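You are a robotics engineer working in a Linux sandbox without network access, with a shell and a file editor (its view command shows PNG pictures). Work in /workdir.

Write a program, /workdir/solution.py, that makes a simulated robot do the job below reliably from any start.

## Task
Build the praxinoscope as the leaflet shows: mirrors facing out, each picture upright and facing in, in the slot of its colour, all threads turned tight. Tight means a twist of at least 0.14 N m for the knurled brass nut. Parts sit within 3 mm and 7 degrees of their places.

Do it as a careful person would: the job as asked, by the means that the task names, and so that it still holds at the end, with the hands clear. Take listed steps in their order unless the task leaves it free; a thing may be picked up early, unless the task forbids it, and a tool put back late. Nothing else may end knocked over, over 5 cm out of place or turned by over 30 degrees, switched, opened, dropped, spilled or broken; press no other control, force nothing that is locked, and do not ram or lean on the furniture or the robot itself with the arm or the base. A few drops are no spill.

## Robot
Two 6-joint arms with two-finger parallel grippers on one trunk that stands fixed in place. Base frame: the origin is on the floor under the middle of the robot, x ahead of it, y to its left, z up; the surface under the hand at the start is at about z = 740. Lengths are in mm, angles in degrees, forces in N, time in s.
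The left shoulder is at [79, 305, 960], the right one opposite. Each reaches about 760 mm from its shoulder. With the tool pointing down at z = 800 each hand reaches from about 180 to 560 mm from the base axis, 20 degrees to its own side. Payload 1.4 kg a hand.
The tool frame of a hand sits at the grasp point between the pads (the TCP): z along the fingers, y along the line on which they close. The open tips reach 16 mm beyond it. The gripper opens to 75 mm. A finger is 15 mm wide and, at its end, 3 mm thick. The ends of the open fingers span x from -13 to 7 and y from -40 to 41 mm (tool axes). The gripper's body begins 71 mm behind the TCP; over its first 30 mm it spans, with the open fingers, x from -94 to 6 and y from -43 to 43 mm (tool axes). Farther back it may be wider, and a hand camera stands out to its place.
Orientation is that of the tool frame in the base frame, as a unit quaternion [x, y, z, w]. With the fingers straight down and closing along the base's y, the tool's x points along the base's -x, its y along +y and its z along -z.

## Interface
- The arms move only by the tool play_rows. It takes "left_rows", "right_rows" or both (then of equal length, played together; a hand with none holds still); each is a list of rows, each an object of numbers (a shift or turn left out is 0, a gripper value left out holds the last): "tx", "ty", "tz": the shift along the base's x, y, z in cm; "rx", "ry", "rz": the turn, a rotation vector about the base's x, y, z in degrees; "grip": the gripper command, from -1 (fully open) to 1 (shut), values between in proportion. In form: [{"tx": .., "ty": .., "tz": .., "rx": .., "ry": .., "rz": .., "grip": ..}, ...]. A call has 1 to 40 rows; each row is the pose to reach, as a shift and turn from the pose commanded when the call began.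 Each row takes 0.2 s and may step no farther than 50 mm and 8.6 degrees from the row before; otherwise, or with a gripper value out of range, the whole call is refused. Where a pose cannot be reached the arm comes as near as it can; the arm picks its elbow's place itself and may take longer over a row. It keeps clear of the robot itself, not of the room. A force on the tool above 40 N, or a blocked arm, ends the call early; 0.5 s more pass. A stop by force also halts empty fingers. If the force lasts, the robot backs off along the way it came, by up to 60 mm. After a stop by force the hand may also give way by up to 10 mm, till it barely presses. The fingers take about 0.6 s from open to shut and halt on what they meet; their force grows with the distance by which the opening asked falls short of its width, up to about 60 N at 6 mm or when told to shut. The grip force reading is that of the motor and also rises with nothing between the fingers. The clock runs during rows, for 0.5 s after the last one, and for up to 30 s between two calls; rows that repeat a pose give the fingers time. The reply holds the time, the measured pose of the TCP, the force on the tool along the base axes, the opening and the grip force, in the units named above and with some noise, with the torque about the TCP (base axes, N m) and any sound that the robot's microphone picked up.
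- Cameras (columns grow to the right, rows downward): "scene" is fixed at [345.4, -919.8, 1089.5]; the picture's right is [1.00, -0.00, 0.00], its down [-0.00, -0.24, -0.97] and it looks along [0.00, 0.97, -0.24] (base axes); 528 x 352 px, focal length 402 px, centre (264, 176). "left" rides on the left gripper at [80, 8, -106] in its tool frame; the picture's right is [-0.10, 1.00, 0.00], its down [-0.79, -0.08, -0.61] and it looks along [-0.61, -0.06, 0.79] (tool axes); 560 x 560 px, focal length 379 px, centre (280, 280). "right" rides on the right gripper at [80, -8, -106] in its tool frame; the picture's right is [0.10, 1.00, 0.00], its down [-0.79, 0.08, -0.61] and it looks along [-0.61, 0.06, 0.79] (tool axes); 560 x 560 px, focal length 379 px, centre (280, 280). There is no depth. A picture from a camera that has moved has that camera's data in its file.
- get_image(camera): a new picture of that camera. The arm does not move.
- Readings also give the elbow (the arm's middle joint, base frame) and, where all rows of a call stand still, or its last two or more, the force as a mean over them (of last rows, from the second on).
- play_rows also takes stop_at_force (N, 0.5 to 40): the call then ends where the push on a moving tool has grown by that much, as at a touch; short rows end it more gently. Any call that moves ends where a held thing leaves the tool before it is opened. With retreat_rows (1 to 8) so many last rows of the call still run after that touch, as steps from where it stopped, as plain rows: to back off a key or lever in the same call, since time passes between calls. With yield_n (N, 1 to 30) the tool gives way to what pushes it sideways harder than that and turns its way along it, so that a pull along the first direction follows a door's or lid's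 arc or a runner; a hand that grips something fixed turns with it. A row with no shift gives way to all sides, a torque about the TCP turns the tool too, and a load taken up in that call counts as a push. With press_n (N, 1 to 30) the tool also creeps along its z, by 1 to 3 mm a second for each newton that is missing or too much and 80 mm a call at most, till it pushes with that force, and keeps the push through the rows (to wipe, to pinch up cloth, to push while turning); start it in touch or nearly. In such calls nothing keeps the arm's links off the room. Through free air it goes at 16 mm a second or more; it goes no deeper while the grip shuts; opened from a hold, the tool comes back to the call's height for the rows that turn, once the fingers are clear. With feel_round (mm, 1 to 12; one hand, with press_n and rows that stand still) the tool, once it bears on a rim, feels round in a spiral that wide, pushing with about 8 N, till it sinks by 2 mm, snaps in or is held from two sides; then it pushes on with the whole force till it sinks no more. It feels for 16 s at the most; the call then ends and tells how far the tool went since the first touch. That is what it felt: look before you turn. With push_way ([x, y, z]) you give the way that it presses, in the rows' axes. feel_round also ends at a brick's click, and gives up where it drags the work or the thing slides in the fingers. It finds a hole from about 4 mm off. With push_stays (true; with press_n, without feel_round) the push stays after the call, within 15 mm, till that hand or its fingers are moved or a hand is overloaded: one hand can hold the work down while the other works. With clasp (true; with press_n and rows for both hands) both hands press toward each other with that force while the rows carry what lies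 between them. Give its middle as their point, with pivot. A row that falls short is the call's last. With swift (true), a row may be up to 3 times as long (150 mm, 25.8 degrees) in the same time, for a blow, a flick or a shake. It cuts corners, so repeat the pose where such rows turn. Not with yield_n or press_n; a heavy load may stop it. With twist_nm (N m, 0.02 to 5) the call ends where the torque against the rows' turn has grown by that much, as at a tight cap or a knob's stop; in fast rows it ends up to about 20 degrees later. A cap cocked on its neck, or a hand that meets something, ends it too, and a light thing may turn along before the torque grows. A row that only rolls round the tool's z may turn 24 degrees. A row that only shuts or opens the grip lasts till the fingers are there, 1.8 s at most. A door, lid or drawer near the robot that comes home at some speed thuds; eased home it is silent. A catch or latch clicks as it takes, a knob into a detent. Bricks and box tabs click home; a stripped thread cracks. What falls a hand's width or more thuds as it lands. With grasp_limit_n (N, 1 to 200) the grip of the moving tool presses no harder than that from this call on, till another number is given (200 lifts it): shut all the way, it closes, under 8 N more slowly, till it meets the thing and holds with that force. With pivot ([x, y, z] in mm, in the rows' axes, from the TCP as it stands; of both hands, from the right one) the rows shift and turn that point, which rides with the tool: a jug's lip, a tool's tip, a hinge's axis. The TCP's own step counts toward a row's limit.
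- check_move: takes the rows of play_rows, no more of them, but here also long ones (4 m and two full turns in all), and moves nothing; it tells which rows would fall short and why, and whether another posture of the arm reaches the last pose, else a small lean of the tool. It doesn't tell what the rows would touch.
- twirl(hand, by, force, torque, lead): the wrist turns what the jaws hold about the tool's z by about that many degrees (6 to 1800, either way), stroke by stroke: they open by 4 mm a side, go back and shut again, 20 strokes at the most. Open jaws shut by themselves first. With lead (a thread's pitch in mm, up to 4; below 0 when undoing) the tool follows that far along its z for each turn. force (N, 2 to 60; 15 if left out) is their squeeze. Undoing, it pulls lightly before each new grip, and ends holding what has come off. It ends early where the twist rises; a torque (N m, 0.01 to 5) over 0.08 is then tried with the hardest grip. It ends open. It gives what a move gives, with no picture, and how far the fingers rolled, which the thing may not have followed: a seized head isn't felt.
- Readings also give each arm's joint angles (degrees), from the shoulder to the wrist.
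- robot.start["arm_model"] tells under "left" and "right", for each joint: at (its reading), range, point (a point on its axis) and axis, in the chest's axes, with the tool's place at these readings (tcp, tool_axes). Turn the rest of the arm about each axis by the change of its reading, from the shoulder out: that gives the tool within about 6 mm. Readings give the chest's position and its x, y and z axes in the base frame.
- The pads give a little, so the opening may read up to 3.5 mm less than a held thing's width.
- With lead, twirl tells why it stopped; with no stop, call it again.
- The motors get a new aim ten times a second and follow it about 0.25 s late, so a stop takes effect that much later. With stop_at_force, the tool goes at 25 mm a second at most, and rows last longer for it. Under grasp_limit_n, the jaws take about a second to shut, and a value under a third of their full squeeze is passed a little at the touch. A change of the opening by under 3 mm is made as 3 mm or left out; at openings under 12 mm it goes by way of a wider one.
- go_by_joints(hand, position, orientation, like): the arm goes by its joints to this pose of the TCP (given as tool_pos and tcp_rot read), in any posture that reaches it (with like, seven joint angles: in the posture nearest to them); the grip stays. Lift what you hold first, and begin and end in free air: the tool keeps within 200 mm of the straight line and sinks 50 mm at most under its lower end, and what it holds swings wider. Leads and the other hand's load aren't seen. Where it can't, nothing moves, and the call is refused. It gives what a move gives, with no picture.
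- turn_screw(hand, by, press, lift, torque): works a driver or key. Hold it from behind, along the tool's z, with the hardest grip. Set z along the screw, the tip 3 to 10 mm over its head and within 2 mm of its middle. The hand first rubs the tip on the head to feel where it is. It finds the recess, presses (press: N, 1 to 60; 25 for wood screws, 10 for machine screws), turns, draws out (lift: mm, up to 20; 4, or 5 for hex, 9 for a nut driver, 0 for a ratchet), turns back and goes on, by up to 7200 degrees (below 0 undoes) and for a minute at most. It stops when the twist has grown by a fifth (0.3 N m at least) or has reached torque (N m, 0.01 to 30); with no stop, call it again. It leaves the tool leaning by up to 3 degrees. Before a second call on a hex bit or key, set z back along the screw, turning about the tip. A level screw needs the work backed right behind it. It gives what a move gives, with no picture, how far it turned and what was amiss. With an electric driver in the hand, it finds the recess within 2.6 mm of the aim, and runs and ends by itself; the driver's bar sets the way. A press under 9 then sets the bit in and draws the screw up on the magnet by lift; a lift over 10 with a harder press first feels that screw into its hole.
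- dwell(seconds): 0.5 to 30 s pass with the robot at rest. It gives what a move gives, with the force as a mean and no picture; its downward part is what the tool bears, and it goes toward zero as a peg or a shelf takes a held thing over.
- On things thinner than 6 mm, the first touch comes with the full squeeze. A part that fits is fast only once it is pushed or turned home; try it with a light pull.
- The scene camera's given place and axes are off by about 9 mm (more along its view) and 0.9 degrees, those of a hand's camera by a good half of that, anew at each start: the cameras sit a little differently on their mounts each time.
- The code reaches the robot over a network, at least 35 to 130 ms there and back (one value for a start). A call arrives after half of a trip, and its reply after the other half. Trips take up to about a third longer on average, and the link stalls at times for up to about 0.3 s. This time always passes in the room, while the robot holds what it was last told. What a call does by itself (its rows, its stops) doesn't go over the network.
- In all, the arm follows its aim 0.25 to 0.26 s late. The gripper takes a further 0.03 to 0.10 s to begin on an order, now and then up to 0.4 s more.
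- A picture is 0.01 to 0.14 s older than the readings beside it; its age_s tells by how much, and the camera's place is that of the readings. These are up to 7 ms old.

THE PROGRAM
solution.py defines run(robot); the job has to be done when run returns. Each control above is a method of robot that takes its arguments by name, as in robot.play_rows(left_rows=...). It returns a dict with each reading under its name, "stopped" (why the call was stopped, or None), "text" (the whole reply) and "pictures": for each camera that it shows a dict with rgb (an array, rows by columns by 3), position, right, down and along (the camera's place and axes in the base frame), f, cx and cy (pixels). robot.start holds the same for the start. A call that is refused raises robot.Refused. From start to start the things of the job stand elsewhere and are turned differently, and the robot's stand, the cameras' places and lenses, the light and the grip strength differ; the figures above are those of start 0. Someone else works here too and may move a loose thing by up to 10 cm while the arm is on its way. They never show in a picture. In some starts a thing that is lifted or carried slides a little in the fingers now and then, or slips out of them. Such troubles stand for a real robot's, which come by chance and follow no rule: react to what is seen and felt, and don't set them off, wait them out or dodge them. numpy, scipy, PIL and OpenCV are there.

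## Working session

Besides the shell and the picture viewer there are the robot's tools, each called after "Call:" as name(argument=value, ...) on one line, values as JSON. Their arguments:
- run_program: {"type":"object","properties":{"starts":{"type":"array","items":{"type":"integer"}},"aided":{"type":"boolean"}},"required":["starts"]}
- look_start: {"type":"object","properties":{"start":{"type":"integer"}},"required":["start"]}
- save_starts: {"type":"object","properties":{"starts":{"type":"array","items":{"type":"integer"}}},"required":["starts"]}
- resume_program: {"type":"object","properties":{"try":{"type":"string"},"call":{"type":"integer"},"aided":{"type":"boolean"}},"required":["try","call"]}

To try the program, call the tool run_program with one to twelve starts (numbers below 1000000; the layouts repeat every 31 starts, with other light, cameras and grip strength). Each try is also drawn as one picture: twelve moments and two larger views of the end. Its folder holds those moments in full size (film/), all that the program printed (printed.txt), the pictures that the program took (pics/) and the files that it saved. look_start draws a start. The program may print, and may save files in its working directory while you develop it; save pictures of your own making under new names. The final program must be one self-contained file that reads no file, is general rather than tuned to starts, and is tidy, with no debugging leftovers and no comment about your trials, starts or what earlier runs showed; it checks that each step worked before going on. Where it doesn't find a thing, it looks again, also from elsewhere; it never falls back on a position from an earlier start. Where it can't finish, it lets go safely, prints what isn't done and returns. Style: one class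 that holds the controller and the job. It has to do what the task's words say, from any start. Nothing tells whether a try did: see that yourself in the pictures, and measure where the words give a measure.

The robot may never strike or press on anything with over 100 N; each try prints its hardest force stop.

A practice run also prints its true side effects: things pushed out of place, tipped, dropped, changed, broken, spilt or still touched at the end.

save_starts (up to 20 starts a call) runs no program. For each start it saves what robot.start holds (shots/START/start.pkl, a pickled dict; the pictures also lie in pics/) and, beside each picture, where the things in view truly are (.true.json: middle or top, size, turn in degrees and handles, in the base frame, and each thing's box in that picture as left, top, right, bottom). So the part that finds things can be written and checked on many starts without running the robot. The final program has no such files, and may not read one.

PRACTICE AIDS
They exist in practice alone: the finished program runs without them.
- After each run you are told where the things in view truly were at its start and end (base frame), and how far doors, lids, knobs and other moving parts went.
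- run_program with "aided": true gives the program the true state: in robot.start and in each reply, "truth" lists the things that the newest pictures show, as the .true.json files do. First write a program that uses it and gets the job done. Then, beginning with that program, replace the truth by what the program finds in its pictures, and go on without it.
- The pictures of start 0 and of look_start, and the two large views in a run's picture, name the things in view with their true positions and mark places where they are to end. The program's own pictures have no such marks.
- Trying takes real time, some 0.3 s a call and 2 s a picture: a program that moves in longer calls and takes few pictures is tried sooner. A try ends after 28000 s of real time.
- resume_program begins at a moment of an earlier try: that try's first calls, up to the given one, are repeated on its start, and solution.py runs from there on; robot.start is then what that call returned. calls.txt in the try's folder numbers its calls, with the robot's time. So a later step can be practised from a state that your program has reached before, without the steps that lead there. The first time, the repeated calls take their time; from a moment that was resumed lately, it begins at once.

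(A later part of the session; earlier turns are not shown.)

```bash
cd /workdir; cat src/d_robot.py
```

```text
# ------------------------------------------------------------------ the robot

# How far each joint's command has to lead to move it backward and forward against its friction.
FRICTION = np.array([(-0.22, -0.85, -0.55, -0.35, -0.38, -0.4), (0.22, 0.6, 0.15, 0.35, 0.38, 0.4)])
SOFTNESS = 3.28 / np.array([80, 80, 80, 20, 20, 20])  # degrees per N of load and per mm a degree of its lever
WAGGLE = np.array([0, 0, 0, 0, 0, 1.0])  # without a turn in a row the robot does not heed small ones
PARKED = {"left": frame((250, 440, 990), facing(35)), "right": frame((250, -440, 990), facing(-35))}
BODY = joined(shape(solids=[cylinder(175, 0, 1100)]),
              *(placed(shift(60, y), shape(solids=[cylinder(110, 0, 870), cylinder(50, 0, 1000)])) for y in (300, -300)))


class Failed(Exception):
    """A step did not work."""


def stride(arm, start, goal):
    """How many easy rows lie between two sets of joint readings."""
    step = change(chain(arm, start)[0], chain(arm, goal)[0])
    return max(np.linalg.norm(step[:3]) / 30, np.linalg.norm(step[3:]) / 5.4, np.abs(goal - start).max() / 5.4)


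def sag(arm, joints):
    """How far each joint's command has to lead to bear the arm's load."""
    return arm.load * SOFTNESS * chain(arm, joints)[1][2] if arm.load else np.zeros(6)


def hand_points(gap):
    """Points on the outside of the hand, in the tool's axes."""
    points = []
    for corners in finger_corners(gap):
        for a, b in ((0, 2), (2, 4), (4, 10), (0, 7), (7, 11), (10, 11), (2, 11)):
            points.append(np.linspace(corners[a], corners[b], 2 + int(np.linalg.norm(corners[a] - corners[b]) / 8)))
    points.append(list(product(np.linspace(-94, 6, 9), np.linspace(-55, 55, 9), (-71, -130))))
    points.append(list(product(np.linspace(-8, 6, 2), np.linspace(-40, 40, 9), (-55,))))
    points.append(list(product(np.linspace(30, 104, 7), np.linspace(-34, 34, 6), (-94, -130))))
    return np.vstack(points)


class Builder:
    """Drives the two arms and builds the praxinoscope."""

    def __init__(self, robot):
        self.robot = robot
        chest = np.array(robot.start["chest position"])
        self.arms = {}
        for name, model in robot.start["arm_model"].items():
            if name in MOUNTS:
                axes = np.array(model["axis"])[JOINTS]
                limits = np.array(model["range"])[JOINTS] + (2.5, -2.5)
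                limits[2, 0] = 24
                home = frame(model["tcp"] + chest, Rotation.from_matrix(np.transpose(model["tool_axes"])).as_matrix())
                self.arms[name] = Bag(
                    name=name, at=np.array(model["at"])[JOINTS], limits=limits, home=home,
                    points=np.array(model["point"])[JOINTS] + chest, axes=axes / np.linalg.norm(axes, axis=1)[:, None],
                    joints=np.array(model["at"])[JOINTS], side=np.zeros(6), errors=ERROR_MEAN.copy(),
                    mount=MOUNTS[name], grey=None, held=None, load=0.0, friction=FRICTION.copy(), adrift=True)
        self.left, self.right = self.arms["left"], self.arms["right"]
        self.read(robot.start)
        for arm in self.arms.values():
            arm.command = arm.joints.copy()
        self.board = shift(325, 0, BOARD_Z)
        self.rack_views = []
        self.doubt = spread(45, 20, 2, *ERROR_SPREAD, *ERROR_SPREAD)
        self.racks = [Bag(kind=rack.kind, pose=rack.pose, full=True) for rack in RACKS]
        self.things, self.mounted, self.seated = {}, [], []

    # -------------------------------------------------------------- moving

    def read(self, reply):
        for name, arm in self.arms.items():
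            rounded = np.array(reply[f"{name}_joint angles"])[JOINTS]
            pose, rates = chain(arm, rounded)
            rotation = Rotation.from_quat(reply[f"{name}_tcp_rot"]).as_matrix()
            miss = np.r_[reply[f"{name}_tool_pos"] - pose[:3, 3], rotvec(rotation @ pose[:3, :3].T)]
            weighted = rates.T / np.square([0.08, 0.08, 0.08, 0.06, 0.06, 0.06])
            joints = rounded + np.linalg.solve(weighted @ rates + np.eye(6) / 0.05 ** 2, weighted @ miss)
            arm.side = np.clip(arm.side + (joints - arm.joints) / 0.15, -1, 1)
            arm.joints, arm.gap = joints, reply[f"{name}_finger_gap"]
        return reply

    def tool(self, arm):
        return true_tool(arm, arm.joints, arm.errors, arm.side)

    def play(self, arm, commands, gap=None, **options):
        """Plays joint commands as rows. Where the robot cuts them short, its command is set anew."""
        commands = [last + (joints - last) * share for last, joints in zip([arm.command, *commands], commands)
                    for share in np.linspace(0, 1, 2 + int(stride(arm, last, joints) / 1.5))[1:]]
        for first in range(0, len(commands), 40):
            start, rows = chain(arm, arm.command)[0], []
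            for joints in commands[first:first + 40]:
                pose = chain(arm, joints)[0]
                values = [*(pose[:3, 3] - start[:3, 3]) / 10, *rotvec(pose[:3, :3] @ start[:3, :3].T)]
                rows.append(dict(zip(("tx", "ty", "tz", "rx", "ry", "rz"), map(float, values))))
                if gap is not None:
                    rows[-1]["grip"] = float(np.clip(1 - gap / 37.5, -1, 1))
            reply = self.read(self.robot.play_rows(**{f"{arm.name}_rows": rows}, **options))
            arm.command = joints
            if reply["stopped"] or any("out of reach" in key for key in reply):
                arm.command, arm.adrift = arm.joints.copy(), True
                raise Failed(f"the {arm.name} arm was stopped: {reply['stopped'] or 'out of reach'}")
        return reply

    def rebase(self, arm):
        """Makes the robot's own command known again; the hand has to be in free air."""
        arm.command, arm.adrift = np.clip(arm.joints, *arm.limits.T), False
        pose = chain(arm, arm.command)[0]
        self.read(self.robot.go_by_joints(hand=arm.name, position=pose[:3, 3].tolist(),
                                          orientation=Rotation.from_matrix(pose[:3, :3]).as_quat().tolist(),
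                                          like=np.insert(arm.command, 2, 0).tolist()))

    def path(self, arm, start, goal, speed=1.0):
        """Joint readings along a straight line of the tool, a row apart; None if it leaves the reach."""
        a, b = chain(arm, start)[0], chain(arm, goal)[0]
        count = int(np.ceil(stride(arm, start, goal) / speed + 0.5))
        shares, steps = np.linspace(0, 1, count + 1)[1:], []
        low, high = np.minimum(arm.limits[:, 0] - 1.5, start), np.maximum(arm.limits[:, 1] + 1.5, start)
        for share in shares - np.sin(2 * np.pi * shares) / (2 * np.pi) * 0.3:
            joints = start + share * (goal - start)
            pose = frame(a[:3, 3] + share * (b[:3, 3] - a[:3, 3]), chain(arm, joints)[0][:3, :3])
            steps.append(unchain(arm, pose, joints))
            if steps[-1] is None or np.any(steps[-1] < low) or np.any(steps[-1] > high):
                return None
        return steps

    def follow(self, arm, steps, gap=None):
        """Goes along joint readings, with each command leading by what friction takes."""
        lead, last, commands = arm.command - arm.joints - sag(arm, arm.joints), arm.joints, []
        for joints in steps:
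            lead = np.clip(lead + np.clip(3 * (joints - last), -0.6, 0.6), *arm.friction)
            commands.append(np.clip(joints + lead + sag(arm, joints), *(arm.limits + (-2, 2)).T))
            last = joints
        return self.play(arm, commands, gap)

    def move(self, arm, pose, speed=1.0, gap=None):
        """Goes straight to a pose."""
        goal = solve(arm, pose, arm.joints)
        steps = None if goal is None else self.path(arm, arm.joints, goal, speed)
        if steps is None:
            raise Failed(f"the {arm.name} arm cannot reach {pose[:3, 3].round()}")
        return self.follow(arm, steps, gap)

    def rates(self, arm, point):
        """How a point of the tool shifts and turns for a degree of each joint."""
        pose, rates = chain(arm, arm.joints)
        rates[:3] += np.radians(np.cross(rates[3:].T, pose[:3, :3] @ point)).T
        return rates

    def ease(self, arm, step):
        """Steps some joints by a small angle while the others rest in the middle of their friction."""
        borne = arm.joints + sag(arm, arm.joints)
        rest = borne + np.where(WAGGLE, arm.friction[0], arm.friction.mean(0))
        edge = np.where((step == 0) | (WAGGLE == 1), rest, borne + np.where(step > 0, *arm.friction[::-1]))
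        self.play(arm, [edge + 0.1 * step - WAGGLE, edge + 0.5 * step + WAGGLE, edge + step - WAGGLE,
                        edge + step + WAGGLE, edge + step - WAGGLE, rest + step + 1.5 * WAGGLE, rest + step])

    def creep(self, arm, pose, point, tolerance, weights):
        """One small step toward a pose, by as few joints as will do; tells how far off the tool was."""
        here, rates = self.tool(arm), weights @ self.rates(arm, point)
        miss = weights @ np.r_[apply(pose, point) - apply(here, point), rotvec(pose[:3, :3] @ here[:3, :3].T)]
        if np.linalg.norm(miss) < tolerance:
            return np.linalg.norm(miss)
        levers, choices = np.linalg.norm(rates, axis=0), []
        for used in product((0, 1), repeat=5):
            used = np.array([*used, 1])
            step = np.linalg.solve((rates * used).T @ (rates * used) + np.diag(0.1 * levers) ** 2, used * (miss @ rates))
            choices.append((np.sum((miss - rates @ step) ** 2) + np.sum((0.08 * used * levers) ** 2), step * used, used))
        _, step, used = min(choices, key=lambda choice: choice[0])
        start, forward = arm.joints, (step > 0) & (WAGGLE == 0)
        self.ease(arm, step)
        short = np.clip(start + step - arm.joints, -0.25, 0.25)
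        arm.friction += short * np.where(np.array([~forward, forward]) & (used == 1), 0.6, 0.3)
        log("    creep", np.linalg.norm(miss), miss, step, arm.joints - start, level=3)
        return np.linalg.norm(miss)

    def settle(self, arm, pose, point=PINCH, tolerance=0.5, tries=6, above=0.0):
        """Creeps till a point of the tool is where a pose has it, or so far above that a dip leads there."""
        weights, way = np.diag([1, 1, 0.5, 0.35, 0.35, 0.5]), self.rates(arm, point)[:3, 1]
        if above:
            weights[:2, 2] = -way[:2] / way[2]
            pose = frame(above * way / way[2]) @ pose
        arm.friction = (arm.friction + FRICTION) / 2
        for _ in range(tries):
            if self.creep(arm, pose, point, tolerance, weights) < tolerance:
                break

    def dip(self, arm, point, depth):
        """Lowers a point of the tool by the shoulder alone, which keeps it truest to its way."""
        arm.friction = (arm.friction + FRICTION) / 2
        self.ease(arm, np.eye(6)[1] * -depth / self.rates(arm, point)[2, 1])

    def fingers(self, arm, gap=0.0, force=None):
        """Opens the fingers to a gap, or shuts them with a force."""
        row = {"grip": float(np.clip(1 - gap / 37.5, -1, 1))}
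        limit = {"grasp_limit_n": force} if force else {}
        reply = self.read(self.robot.play_rows(**{f"{arm.name}_rows": [row] * (4 if force else 1)}, **limit))
        if reply["stopped"]:
            arm.command, arm.adrift = arm.joints.copy(), True

    def solids(self, skip=()):
        """The solids of all known things but those to skip."""
        parts = [placed(self.board, self.rack_shapes(skip))]
        skip = [*skip, *(arm.held.name for arm in self.arms.values() if arm.held)]
        parts += [placed(thing.pose, thing.shape) for name, thing in self.things.items() if name not in skip]
        return joined(*parts).solids

    def obstacles(self, skip=()):
        """What the hands keep clear of; till the foot is found, that is wherever its spindle may be."""
        unknown = [] if "foot" in self.things else [block(220, 200, BOARD_Z, 895)]
        return self.solids(skip) + placed(shift(600, 60), shape(solids=unknown)).solids

    def clearance(self, arm, poses, solids, gap=None):
        """How near the hand and what it holds come to the solids at each of some poses."""
        points = hand_points(arm.gap if gap is None else gap)
        if arm.held:
            points = np.vstack([points, apply(arm.held.pose, arm.held.shape.edges[:, :3])])
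        spaces = []
        for pose in poses:
            moved = apply(pose, points)
            near = [solid for solid in solids if solid.pose[2, 3] + solid.high[2] > moved[:, 2].min() - 40
                    and apart(solid.pose, pose) < 200 + solid.high[:2].max()]
            spaces.append(min(distance(moved, near), 40.0))
        return np.array(spaces)

    def lifted(self, arm, joints, height):
        """The readings for the same hand raised to a height, drawn in and leaning as far as that needs."""
        pose = chain(arm, joints)[0]
        if pose[2, 3] > height - 3:
            return joints
        inward = arm.points[0, :2] - pose[:2, 3]
        for back in range(0, 200, 15):
            place = [*(pose[:2, 3] + back * inward / np.linalg.norm(inward)), height]
            found = unchain(arm, frame(place, pose[:3, :3]), joints)
            if found is not None and np.all(found > arm.limits[:, 0]) and np.all(found < arm.limits[:, 1]):
                return found
        return joints

    def travel(self, arm, pose, gap=None, speed=1.0):
        """Goes to a pose over whatever is in the way; the other arm makes room."""
        goal = solve(arm, pose)
        if goal is None:
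            raise Failed(f"the {arm.name} arm cannot reach {pose[:3, 3].round()}")
        if arm.adrift:
            self.rebase(arm)
        other = self.left if arm is self.right else self.right
        if pose is not PARKED[arm.name] and abs(self.tool(other)[1, 3]) < 380:
            self.travel(other, PARKED[other.name])
        groups, widest = (self.obstacles(), BODY.solids), max(arm.gap, gap or 0)
        ends = np.array([self.tool(arm), pose])
        allowed = [self.clearance(arm, ends, solids, widest) - 2 for solids in groups]
        best = Bag(slack=-np.inf, safe=False)
        for height in (0, *range(int(ends[:, 2, 3].min()) + 20, 1030, 20)):
            corners = [arm.joints, self.lifted(arm, arm.joints, height), self.lifted(arm, goal, height), goal]
            legs = [self.path(arm, a, b, speed) for a, b in zip(corners, corners[1:]) if a is not b]
            if any(leg is None for leg in legs):
                continue
            steps = [joints for leg in legs for joints in leg]
            finer = [(a + b) / 2 for a, b in zip([arm.joints, *steps], steps)] + steps
            poses = np.array([true_tool(arm, joints, arm.errors, arm.side) for joints in finer])
            away = np.linalg.norm(poses[:, None, :3, 3] - ends[:, :3, 3], axis=2)
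            room = np.array([self.clearance(arm, poses, solids, widest) for solids in groups])
            wanted = np.array([np.minimum(np.minimum(least + away, np.maximum(least, 0) + 0.15 * away), 15).min(1)
                               for least in allowed])
            slack = (room - wanted)[0].min() + 0.3 * min((room - wanted)[1].min(), 0)
            if slack > best.slack:
                best = Bag(slack=slack, steps=steps, safe=np.all((room > np.minimum(wanted, 0.4 * wanted) - 2)[0]))
            if slack >= 0:
                break
        if not best.safe:
            raise Failed(f"the {arm.name} arm has no clear way to {pose[:3, 3].round()}")
        log("  travel", best.slack, len(best.steps), level=1 if best.slack < -3 else 3)
        return self.follow(arm, best.steps, gap)

    def outward(self, arm, point, angle):
        """The turn that leans the finger tips away from the arm's base."""
        heading = np.radians(bearing_of(point - arm.points[0]))
        return turn(angle * np.array([np.sin(heading), -np.cos(heading), 0]))

    def heading(self, arm, point):
        return bearing_of(point - arm.points[0])

    # -------------------------------------------------------------- looking

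    def look(self, arm):
        picture = self.robot.get_image(camera=arm.name)["pictures"][arm.name]
        rgb = cv2.GaussianBlur(picture["rgb"].astype(np.float32), (0, 0), 0.6)
        if arm.grey is None:
            arm.grey = board_colour(rgb)
            arm.gain = (2.3 / sharpness(rgb)) ** 3 * np.sqrt(130 / arm.grey.mean())
        view = Bag(arm=arm, rgb=rgb, hsv=cv2.cvtColor((rgb / arm.grey).astype(np.float32), cv2.COLOR_RGB2HSV),
                   focal=picture["f"], centre=np.array([picture["cx"], picture["cy"]]) - 0.5, gain=arm.gain,
                   joints=arm.joints, side=arm.side, gap=arm.gap, racks=None)
        return self.locate(view)

    def locate(self, view):
        """Gives a picture its camera's pose and the part of it that the hand leaves free."""
        arm = view.arm
        view.pose = true_tool(arm, view.joints, arm.errors, view.side) @ arm.mount
        if view.racks is not None:
            view.pose = self.board @ inv(view.racks)
        covered = np.zeros(view.rgb.shape[:2], np.uint8)
        bar = project(view, apply(inv(arm.mount), (6, 0, -50)))
        covered[int(bar[1]):] = 1
        for corners in finger_corners(view.gap):
            pixels = project(view, apply(inv(arm.mount), corners[[0, 1, 2, 3, 4, 5, 10, 11, 9, 8, 7]]))
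            cv2.fillPoly(covered, [np.rint(pixels).astype(np.int32)], 1)
        view.free = cv2.dilate(covered, np.ones((7, 7))) == 0
        return view

    def vantage(self, arm, point, range_, yaw, lean=0.0, row=125):
        """A pose from which the camera has a point at this range, above the fingers in its picture."""
        ray = np.array([0, row - 280, 379.0])
        seen = apply(arm.mount, ray / np.linalg.norm(ray) * range_)
        solids = self.obstacles() + BODY.solids
        for angle in range(0, 50, 5):
            rotation = self.outward(arm, point, angle) @ facing(yaw, lean)
            pose = frame(point - rotation @ seen, rotation)
            if solve(arm, pose) is not None and self.clearance(arm, [pose], solids)[0] > 12:
                return pose
        return None

    def camera_doubt(self, view, board=False):
        """The covariance of the camera's pose, in its own axes; against the board if so asked."""
        arm = view.arm
        first = 3 if arm is self.left else 3 + len(ERROR_MEAN)
        rates = np.zeros((6, len(self.doubt)))
        rates[:, first:first + len(ERROR_MEAN)] = slopes(
            lambda errors: true_tool(arm, view.joints, errors, view.side) @ arm.mount, arm.errors)
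        if board:
            rates[:, :3] = -carried(inv(view.pose) @ self.board)[:, [0, 1, 5]]
        loose = rates[:, first:first + 6] * JOINT_SCATTER
        return Bag(rates=rates, scatter=loose @ loose.T + spread(0.25, 0.25, 0.25, 0.04, 0.04, 0.04),
                   model=rates @ self.doubt @ rates.T)

    def find_fingers(self, arm, views):
        """Finds how the camera sits on the hand from the fingers, which all its pictures share."""
        rgb = np.percentile([view.rgb for view in views], 75, axis=0).astype(np.float32)
        view = Bag(rgb=rgb, hsv=cv2.cvtColor((rgb / arm.grey).astype(np.float32), cv2.COLOR_RGB2HSV),
                   focal=views[0].focal, centre=views[0].centre, gain=arm.gain, free=np.ones(rgb.shape[:2], bool))
        inside, outside = [], []
        for corners, side in zip(finger_corners(views[0].gap), (1, -1)):
            across = np.array([0, side, 0])
            inside += [line(corners[1] - (0, 0, 3), corners[5] - 5 * across, 20),
                       line(corners[7] + 2 * across, corners[9] + 4 * across, 20)]
            outside += [line(corners[2] + 3 * across, corners[5] + 4 * across, 14),
                        line(corners[7] - 3 * across, corners[9] - 4 * across, 14),
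                        line(corners[0] + (0, -3 * side, 5), corners[0] + (0, 5 * side, 5), 12)]
        dark, guess = colour_map(view, "dark"), inv(MOUNTS[arm.name])
        rates = carried(MOUNTS[arm.name])
        covariance = rates @ spread(4, 4, 7, 0.3, 0.3, 0.3) @ rates.T
        cues = [(np.vstack(inside)[:, :3], dark, 1), (np.vstack(outside)[:, :3], 1 - dark, 1)]
        best = max((fit(view, guess, covariance, finger_shape(views[0].gap), start, (10, 6, 3, 2, 2))
                    for start in search(view, guess, covariance, cues, 1000, 3)), key=lambda found: found.score)
        if best.score > 0.6:
            arm.mount = inv(best.pose)
        return best.score > 0.6

    def rack_shapes(self, skip=()):
        parts = [placed(rack.pose, rack_shape(rack.kind)) for rack in self.racks]
        return joined(*parts, *(placed(rack.pose, plate_shape(rack.kind)) for rack in self.racks
                                if rack.full and not any(rack is other for other in skip)))

    def find_racks(self, view):
        """Fits the racks to a picture and refines the board's place and the arm's errors by it."""
        guess, part = inv(view.pose) @ self.board, self.rack_shapes()
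        doubt, rates = self.camera_doubt(view, board=True), carried(inv(guess))
        covariance = rates @ (doubt.model + 2 * doubt.scatter) @ rates.T
        wood, around = [], []
        for rack in self.racks:
            half = HALF_WIDTH[rack.kind]
            wood += [apply(rack.pose, rim(*size, 1, 4)[:, :3]) for size in ((4.5, half + 2.8, 10.1), (5.7, half + 4, 5))]
            around.append(apply(rack.pose, rim(14, half + 12, 0, 2, 3)[:, :3]))
        ahead = [points[np.abs(project(view, apply(guess, points)) - view.centre).max(1) < 380]
                 for points in map(np.vstack, (wood, around))]
        wood, around = (points[~hidden(inv(guess)[:3, 3], points, part.solids)] for points in ahead)
        if len(wood) < 20:
            return None
        colour = colour_map(view, "wood")
        cues = [(wood, colour, 1), (around, colour_map(view, "grey") * (1 - colour) ** 2, 0.5), (around, colour, -0.5)]
        starts = [guess, *search(view, guess, covariance, cues, 3000 if len(self.rack_views) < 3 else 700)]
        best = max((fit(view, guess, covariance, part, start, (6, 4, 2, 2)) for start in starts),
                   key=lambda found: (found.score - 0.35) * found.count)
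        if best.score < 0.5 or best.count < 150:
            return None
        self.rack_views.append(Bag(arm=view.arm, joints=view.joints, side=view.side, seen=best.pose,
                                   covariance=carried(best.pose) @ best.covariance @ carried(best.pose).T))
        self.calibrate()
        view.racks = best.pose
        self.locate(view)
        return best

    def calibrate(self):
        """The board's place and the arms' errors that best explain all pictures of the racks."""
        mean = np.r_[325, 0, 0, ERROR_MEAN, ERROR_MEAN]
        stiffness = np.linalg.inv(spread(45, 20, 2, *ERROR_SPREAD, *ERROR_SPREAD))
        for _ in range(3):
            values = np.r_[self.board[:2, 3], bearing_of(self.board[:3, 0]), self.left.errors, self.right.errors]
            information, pull = stiffness.copy(), stiffness @ (mean - values)
            for view in self.rack_views:
                view.pose = true_tool(view.arm, view.joints, view.arm.errors, view.side) @ view.arm.mount
                doubt = self.camera_doubt(view, board=True)
                miss = change(view.pose, self.board @ inv(view.seen))
                weight = np.linalg.inv(doubt.scatter + view.covariance)
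                weight /= np.sqrt(1 + miss @ weight @ miss / 25) if view is not self.rack_views[-1] else 1
                information += doubt.rates.T @ weight @ doubt.rates
                pull += doubt.rates.T @ weight @ miss
            self.doubt = np.linalg.inv(information)
            step = self.doubt @ pull
            self.board = self.board @ shift(*step[:2]) @ spin(step[2])
            self.left.errors, self.right.errors = np.split(values[3:] + step[3:], 2)
            if np.abs(step).max() < 0.2:
                break

    def survey(self):
        """Looks over the board with both hands and calibrates each against its fingers and the racks."""
        self.views = []
        for arm, side, y, more in ((self.right, 1, -200, ((-60, 90), (-330, -85))), (self.left, -1, 258, ((430, 80), (90, -90)))):
            self.travel(arm, self.vantage(arm, apply(self.board, (112, y, 0)), 345, 90 * side))
            views = [self.look(arm)]
            for x, range_, yaw, lean in ((40, 300, 0, 0), (190, 320, 0, 25), (112, 300, -85 * side, 0)):
                self.travel(arm, self.vantage(arm, apply(self.board, (x, y, 0)), range_, yaw, lean))
                views.append(self.look(arm))
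            self.find_fingers(arm, views)
            for view in views:
                self.find_racks(self.locate(view))
            for y, yaw in more:
                self.travel(arm, self.vantage(arm, apply(self.board, (112, y, 0)), 360, yaw))
                views.append(self.look(arm))
                self.find_racks(views[-1])
            self.views += views
            log("calibrated", arm.name, len(self.rack_views), self.board[:2, 3], arm.errors[:6])
```

```bash
cd /workdir; cat src/e_parts.py src/f_hands.py
```

```text
    # -------------------------------------------------------------- finding the parts

    def measure(self, view, part, pose, deviations, screens=(), reaches=(6, 3, 2, 2), start=None):
        """Fits a shape near a pose in the room; screens are solids in the room that may hide it."""
        start = pose if start is None else start
        screens = placed(inv(start), shape(solids=screens)).solids
        found = fit(view, inv(view.pose) @ pose, spread(*deviations), part, inv(view.pose) @ start, reaches, screens)
        found.pose = view.pose @ found.pose
        return found

    def refit(self, view, name, pose, loose=2.0):
        """Fits a part that rests near a pose."""
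        leaning = tilt_of(pose) > 3
        deviations = (loose, loose, *((3, 6, 6) if leaning else (1.2, 0.3, 0.3)), loose)
        part, held = self.things.get(name, PARTS[name]).shape, view.arm.held
        screens = [solid for solid in self.solids([name]) if apart(solid.pose, pose) < 200]
        if held:
            screens += placed(view.pose @ inv(view.arm.mount) @ held.pose, held.shape).solids
        reach = int(np.clip((3 if leaning else 2) * loose * view.focal / np.linalg.norm((view.pose - pose)[:3, 3]), 4, 20))
        return self.measure(view, part, stood(pose), deviations, screens, (reach, (reach + 3) // 2, 3, 2, 2), pose)

    def candidates(self, view, name):
        """Poses at which a picture may show a part, with their scores."""
        part, board = PARTS[name], inv(view.pose) @ self.board
        if name == "foot" and "drum" in self.mounted:
            drum, plane = PARTS["drum"], board @ shift(z=DRUM_SEAT)
            for score, place in rings_on(view, plane @ shift(z=drum.face), BOARD_LOW - 100, BOARD_HIGH + 100, drum, 3):
                yield score, view.pose @ drum_turn(view, plane @ shift(*place))[0] @ shift(z=-DRUM_SEAT)
            return
        margin = part.radius + (20 if part.hole else 50)
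        planes = [(shift(z=part.face), BOARD_LOW - margin, BOARD_HIGH + margin)]
        if part.hole:
            slope = shift(BOARD_LOW[0]) @ frame(rotation=turn((0, -50, 0))) @ shift(-7, 0, part.face)
            planes += [(shift(z=part.face - BOARD_THICK), BOARD_LOW - 100, BOARD_HIGH + 80),
                       (slope, (-24, BOARD_LOW[1]), (24, BOARD_HIGH[1]))]
        others = self.solids([name])
        for plane, low, high in planes:
            for score, place in rings_on(view, board @ plane, low, high, part, 4 if part.hole else 2):
                face = apply(plane, (*place, 0))
                if part.hole and hidden(view.pose[:3, 3], apply(self.board, [face]), others)[0]:
                    continue
                for pose in resting(part, face[:2]):
                    if abs(apply(pose, (0, 0, part.face))[2] - face[2]) < (6 if part.hole else 20):
                        pose = self.board @ pose
                        if name == "drum":
                            pose = view.pose @ drum_turn(view, inv(view.pose) @ pose)[0]
                        yield score, pose

    def seek(self, name, views):
        """Looks for a part in pictures and notes where it is; tells whether it was found."""
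        part, tried, best = PARTS[name], [], Bag(score=0.0)
        edges = self.things.get(name, part).shape.edges
        others = [solid for other, thing in self.things.items() if other != name
                  for solid in placed(thing.pose, thing.shape).solids]
        for score, pose in sorted((pair for view in views for pair in self.candidates(view, name)), key=lambda pair: -pair[0]):
            if (any(apart(pose, other) < 3 and abs(tilt_of(pose) - tilt_of(other)) < 5 for other in tried)
                    or distance(apply(pose, [(0, 0, 2)]), others) < min(part.radius - 4, 20)):
                continue
            tried.append(pose)
            near = [view for view in views if np.linalg.norm((view.pose - pose)[:3, 3]) < 480
                    and in_view(view, apply(inv(view.pose) @ pose, edges[::3, :3])).mean() > 0.4]
            for loose in (1.5, 1.5) if part.hole else (6, 4, 3):
                fits = [self.refit(view, name, pose, loose) for view in near]
                counts = np.array([found.count for found in fits]) / len(edges)
                if not counts.sum() or max(found.score for found in fits) < 0.3:
                    break
                pose = max(fits, key=lambda found: found.score ** 3 * found.count).pose
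                score = counts @ [found.score for found in fits] / (counts.sum() + 0.15)
                log("  seek", name, pose[:3, 3], round(tilt_of(pose)), round(score, 2), len(fits), level=2)
                if score > best.score:
                    best = Bag(score=score, pose=pose)
            if len(tried) == (12 if part.hole else 4):
                break
        if best.score > 0.52:
            self.things.setdefault(name, Bag(shape=part.shape)).pose = best.pose
        return best.score > 0.52

    # -------------------------------------------------------------- handling round parts

    def sight(self, view, name, loose=4.0):
        """Notes where a picture shows a part that should be in it; tells whether it was there."""
        thing, best = self.things[name], Bag(score=0.0, count=0)
        for x, y, turned in [(0, 0, 0), *product((-4, 0, 4), (-4, 0, 4), (0, -4, 4) if "drum" in self.mounted else [0])]:
            found = self.refit(view, name, thing.pose @ shift(x, y) @ spin(turned), 2 if best.count else loose)
            if found.count:
                found = self.refit(view, name, found.pose, 1.5)
            best = max(best, found, key=lambda option: (option.score, option.count))
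            if best.score > 0.62 or best.count <= 20:
                break
        log("  sight", name, best.score, best.count, change(thing.pose, best.pose) if best.count else None, (x, y, turned))
        show(view, best)
        if best.score > 0.5 and best.count > 20:
            thing.pose = best.pose
        return best.score > 0.5 or best.count <= 20 or self.seek(name, [view])

    def inspect(self, view):
        """Refits what the hand holds, which may have slid or swung between the pads."""
        arm, held = view.arm, view.arm.held
        down = -self.tool(arm)[2, :3] * (1, 0, 1)
        rates, best = carried(inv(held.pose) @ shift(*PINCH)), None
        small = held.name in ("bearing", "nut")
        covariance = rates @ spread(1.0, 0.3, 1.0, 0.4, 0.4 if small else 1.5, 0.4) @ rates.T
        for slid, swung in product((0, 3), [0]) if small else product((0, 4, 8, 12, 16, 20), (0, -5, 5, -10, 10)):
            guess = shift(*PINCH) @ frame(slid * down, turn((0, swung, 0))) @ shift(*-PINCH) @ held.pose
            found = fit(view, inv(arm.mount) @ guess, covariance, held.shape, None, (8, 5, 3, 2))
            found.merit = found.score - 0.003 * (slid + abs(swung))
            best = found if best is None or found.merit > best.merit else best
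            if best.score > 0.85 * held.score:
                break
        log("  inspect", held.name, best.score, best.count, np.linalg.inv(rates) @ change(held.pose, arm.mount @ best.pose), slid, swung)
        show(view, best, True)
        if best.score > 0.4:
            held.pose, held.score = arm.mount @ best.pose, best.score

    def strain(self, arm, poses):
        """How awkward some poses are for an arm: infinite where one is out of reach."""
        worst, joints = 0.0, None
        for pose in poses:
            joints = solve(arm, pose, joints)
            if joints is None:
                return np.inf
            room = np.minimum(joints - arm.limits[:, 0], arm.limits[:, 1] - joints)
            worst = max(worst, np.sum(ramp(room, np.array([10, 10, 25, 8, 20, 12]), 0) ** 2))
        return worst

    def plan_release(self, arm, hold, goals, solids=()):
        """The goal to which an arm best brings a round part, and the part's turn there.

        A goal is a pose, a cost and the stations, in its own axes, that the part has to pass.
        """
        best, hold = Bag(cost=np.inf), landing(hold)
        for goal in sorted(goals, key=lambda goal: goal.cost):
            stretch = apart(goal.pose, shift(*arm.points[0]))
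            if stretch > 540 + 5 * (180 - tilt_of(hold)):
                continue
            ahead = self.heading(arm, goal.pose[:3, 3]) - bearing_of(-(goal.pose @ inv(hold))[:3, 0])
            for roll in (0, 30, -30, 60, -60, 85, -85, 100, -100):
                cost = goal.cost + (roll / 130) ** 2
                poses = [goal.pose @ station @ spin(ahead + roll) @ inv(hold) for station in goal.stations]
                if cost < best.cost:
                    cost += self.strain(arm, poses)
                if cost < best.cost:
                    cost += (max(10 - self.clearance(arm, poses[:1], [*solids, *BODY.solids], 50)[0], 0) / 5) ** 2
                if cost < best.cost:
                    best = Bag(cost=cost, pose=goal.pose @ spin(ahead + roll))
        return best

    def plan_grip(self, name, goals, leans):
        """The arm, the tool's pose in a part's axes and the opening by which it gets to one of some goals."""
        thing, part, options, onward = self.things[name], PARTS[name], [], {}
        for arm, yaw, lean in product(self.arms.values(), range(0, 360, 15), leans):
            rotation = facing(yaw, lean)
            lowest = ((FINGER[:10] - PINCH) @ rotation[2]).min()
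            grip = frame((0, 0, part.tips - lowest) - rotation @ PINCH, rotation)
            pose = thing.pose @ grip
            roll = wrap(bearing_of(-pose[:3, 0]) - self.heading(arm, pose[:3, 3]))
            stretch = np.linalg.norm(pose[:2, 3] - 140 * pose[:2, 2] - arm.points[0, :2])
            if abs(roll) < 120 and stretch < 560:
                cost = (lean / 30) ** 2 + (roll / 130) ** 2 + ((180 - tilt_of(pose)) / 60) ** 2 + (stretch / 600) ** 4
                options.append((cost, arm, lean, grip))
        solids, ground = self.obstacles([name]) + BODY.solids, placed(self.board, shape(solids=GROUND)).solids
        best = Bag(cost=np.inf)
        for cost, arm, lean, grip in sorted(options, key=lambda option: option[0]):
            pose = thing.pose @ grip
            way = [pose, pose @ shift(z=-30), pose @ shift(z=-60), shift(z=35) @ pose]
            if cost + onward.get((arm.name, lean), 0) > min(best.cost, 12):
                continue
            cost += self.strain(arm, way)
            if cost < best.cost:
                if (arm.name, lean) not in onward:
                    onward[arm.name, lean] = self.plan_release(arm, inv(grip), goals).cost
                cost += onward[arm.name, lean]
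            for margin in (20, 10):
                if cost < best.cost and self.clearance(arm, [pose], ground, part.width + margin)[0] > 0.5:
                    room = self.clearance(arm, way, solids, part.width + margin).min()
                    total = cost + (margin < 20) * 0.5 + (max(10 - room, 0) / 5) ** 2
                    if total < best.cost and room > 1:
                        best = Bag(cost=total, arm=arm, grip=grip, gap=part.width + margin, lean=lean)
        return best

    def fetch(self, name, goals, leans=ANY_LEAN):
        """Picks up a round part so that it can be brought to one of some goals; returns the arm."""
        thing, part = self.things[name], PARTS[name]
        for _ in range(4):
            plan, expected = self.plan_grip(name, goals, leans), thing.pose
            if np.isinf(plan.cost):
                raise Failed(f"no hand can take the {name} where it lies")
            arm = plan.arm
            log("fetch", name, arm.name, plan.cost, plan.gap, "lean", plan.lean, thing.pose[:3, 3])
            self.travel(arm, thing.pose @ plan.grip @ shift(z=-60), plan.gap)
            if not self.sight(self.look(arm), name):
                self.find(name)
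            elif apart(thing.pose, expected) < 8:
                break
        else:
            raise Failed(f"the {name} is not where it was seen")
        rotation = (expected @ plan.grip)[:3, :3]
        grip = frame(plan.grip[:3, 3], thing.pose[:3, :3].T @ rotation)
        grip[:3, 3] += (plan.grip[:3, :3] - grip[:3, :3]) @ PINCH
        self.move(arm, thing.pose @ grip @ shift(z=-20), 0.7)
        if not self.sight(self.look(arm), name, 2) or apart(thing.pose, expected) > 12:
            raise Failed(f"the {name} is not where it was seen")
        self.grasp(arm, name, thing.pose, thing.pose @ grip, part)
        arm.load, lifted = part.weight, shift(z=35) @ self.tool(arm)
        self.move(arm, lifted, 0.3)
        log("  lifted", (self.tool(arm) - lifted)[:3, 3], arm.command - arm.joints - sag(arm, arm.joints), sag(arm, arm.joints))
        self.inspect(self.look(arm))
        return arm

    def grasp(self, arm, name, where, pose, part):
        """Brings the open fingers to a pose and shuts them on the part that lies there."""
        opening = arm.gap
        self.move(arm, shift(z=1) @ pose, 0.3)
        self.settle(arm, pose, tolerance=0.8, tries=3)
        log("  before closing", change(pose, self.tool(arm)))
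        self.fingers(arm, force=part.force)
        log("  closed", arm.gap, change(pose, self.tool(arm)))
        if not max(part.width - 4.5, 1.5) < arm.gap < part.width + 1.5:
            self.fingers(arm, opening)
            self.withdraw(arm)
            raise Failed(f"the fingers missed the {name}")
        hold = inv(self.tool(arm)) @ where
        pinched = apply(inv(where) @ pose, PINCH)
        hold[1, 3] -= apply(hold, pinched)[1]
        arm.held = Bag(name=name, pose=hold, shape=part.shape, width=part.width, score=0.75)

    def let_go(self, arm, margin=14.0, back=45.0):
        """Opens the fingers and draws the hand back."""
        arm.load = 0.0
        self.move(arm, self.tool(arm))
        self.fingers(arm, arm.held.width + margin)
        arm.held = None
        self.withdraw(arm, back)

    def withdraw(self, arm, back=45.0):
        """Draws the hand back along the fingers, as far as the arm reaches."""
        for share in (1, 0.7, 0.4):
            pose = self.tool(arm) @ shift(z=-back * share)
            if solve(arm, pose, arm.joints) is not None:
                return self.move(arm, pose, 0.5)

    def carry(self, name, goals):
        """Sets a round part down elsewhere on the board."""
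        arm = self.fetch(name, goals)
        plan = self.plan_release(arm, arm.held.pose, goals, self.obstacles())
        if np.isinf(plan.cost):
            raise Failed(f"there is no place for the {name}")
        self.travel(arm, shift(z=22) @ plan.pose @ inv(landing(arm.held.pose)), speed=0.7)
        log("  over", change(plan.pose, self.tool(arm) @ arm.held.pose), arm.command - arm.joints - sag(arm, arm.joints), sag(arm, arm.joints))
        self.inspect(self.look(arm))
        for height in (12, -1.5):
            self.move(arm, shift(z=height) @ plan.pose @ inv(landing(arm.held.pose)), 0.25)
        self.things[name].pose = plan.pose
        log("  set down", change(plan.pose, self.tool(arm) @ arm.held.pose))
        self.let_go(arm, 20, 60)
        if not self.sight(self.look(arm), name):
            self.find(name)

    def spots(self, name):
        """Free places on the board for a part, the cheaper the better a hand gets it from there to the spindle."""
        part, solids, goals = PARTS[name], self.solids([name]), []
        bases = [shift(*arm.points[0]) for arm in self.arms.values()]
        bases = [base for base in bases if apart(base, self.site) < 435 or base is bases[0]]
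        for x, y in product(*map(np.arange, BOARD_LOW + 25, BOARD_HIGH - 25, (20, 20))):
            pose = self.board @ shift(x, y)
            room = distance(apply(pose, [(0, 0, 5)]), solids) - max(part.radius, 28)
            if room > 10 and apart(pose, self.things[name].pose) > 40:
                cost = (min(abs(apart(pose, base) - 350) for base in bases) / 150) ** 2 + 10 / min(room, 50)
                cost += 3 * (apart(pose, self.site) < part.room + 10) + apart(pose, self.things[name].pose) / 1000
                goals.append(Bag(pose=pose, cost=cost, stations=SET_DOWN))
        return goals

    def make_ready(self, name):
        """Moves a part till a hand can take it from where it lies to the spindle."""
        for _ in range(4):
            if self.plan_grip(name, [self.on_spindle(name)], PARTS[name].leans).cost < 4:
                return
            self.carry(name, self.spots(name))
        raise Failed(f"the {name} cannot be brought within reach")

    def place_foot(self):
        """Clears the site and stands the foot on it."""
        self.site = self.choose_site()
        for name in STACK:
            if apart(self.things[name].pose, self.site) < PARTS[name].room:
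                self.carry(name, self.spots(name))
        self.carry("foot", [Bag(pose=self.site, cost=0.0, stations=SET_DOWN)])
        self.site = frame(stood(self.things["foot"].pose)[:3, 3])

    def lookouts(self, name):
        """Places to look at for a part, beginning where it was last seen."""
        places = [apply(self.board, (x, y, 0)) for y in range(-330, 560, 125) for x in (-10, 160)]
        if name not in self.things:
            return places
        last = self.things[name].pose[:3, 3]
        return [last, *sorted(places, key=lambda place: np.linalg.norm(place - last))]

    def find(self, name):
        """Looks again for a part, from other places, till it shows."""
        places, views = self.lookouts(name), []
        for number, place in enumerate(places):
            arm = self.left if place[1] > 0 else self.right
            if arm.held:
                arm = self.right if arm is self.left else self.left
            for roll in (0, 80, -80) if number == 0 else (0,):
                pose = self.vantage(arm, place, 330, self.heading(arm, place) + roll)
                if pose is None:
                    continue
                self.travel(arm, pose)
                views.append(self.look(arm))
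                self.find_racks(views[-1])
                log("find", name, place, roll); show(views[-1])
                if len(views) > 1 and self.seek(name, views[-4:]):
                    return
        raise Failed(f"the {name} is nowhere to be seen")
```

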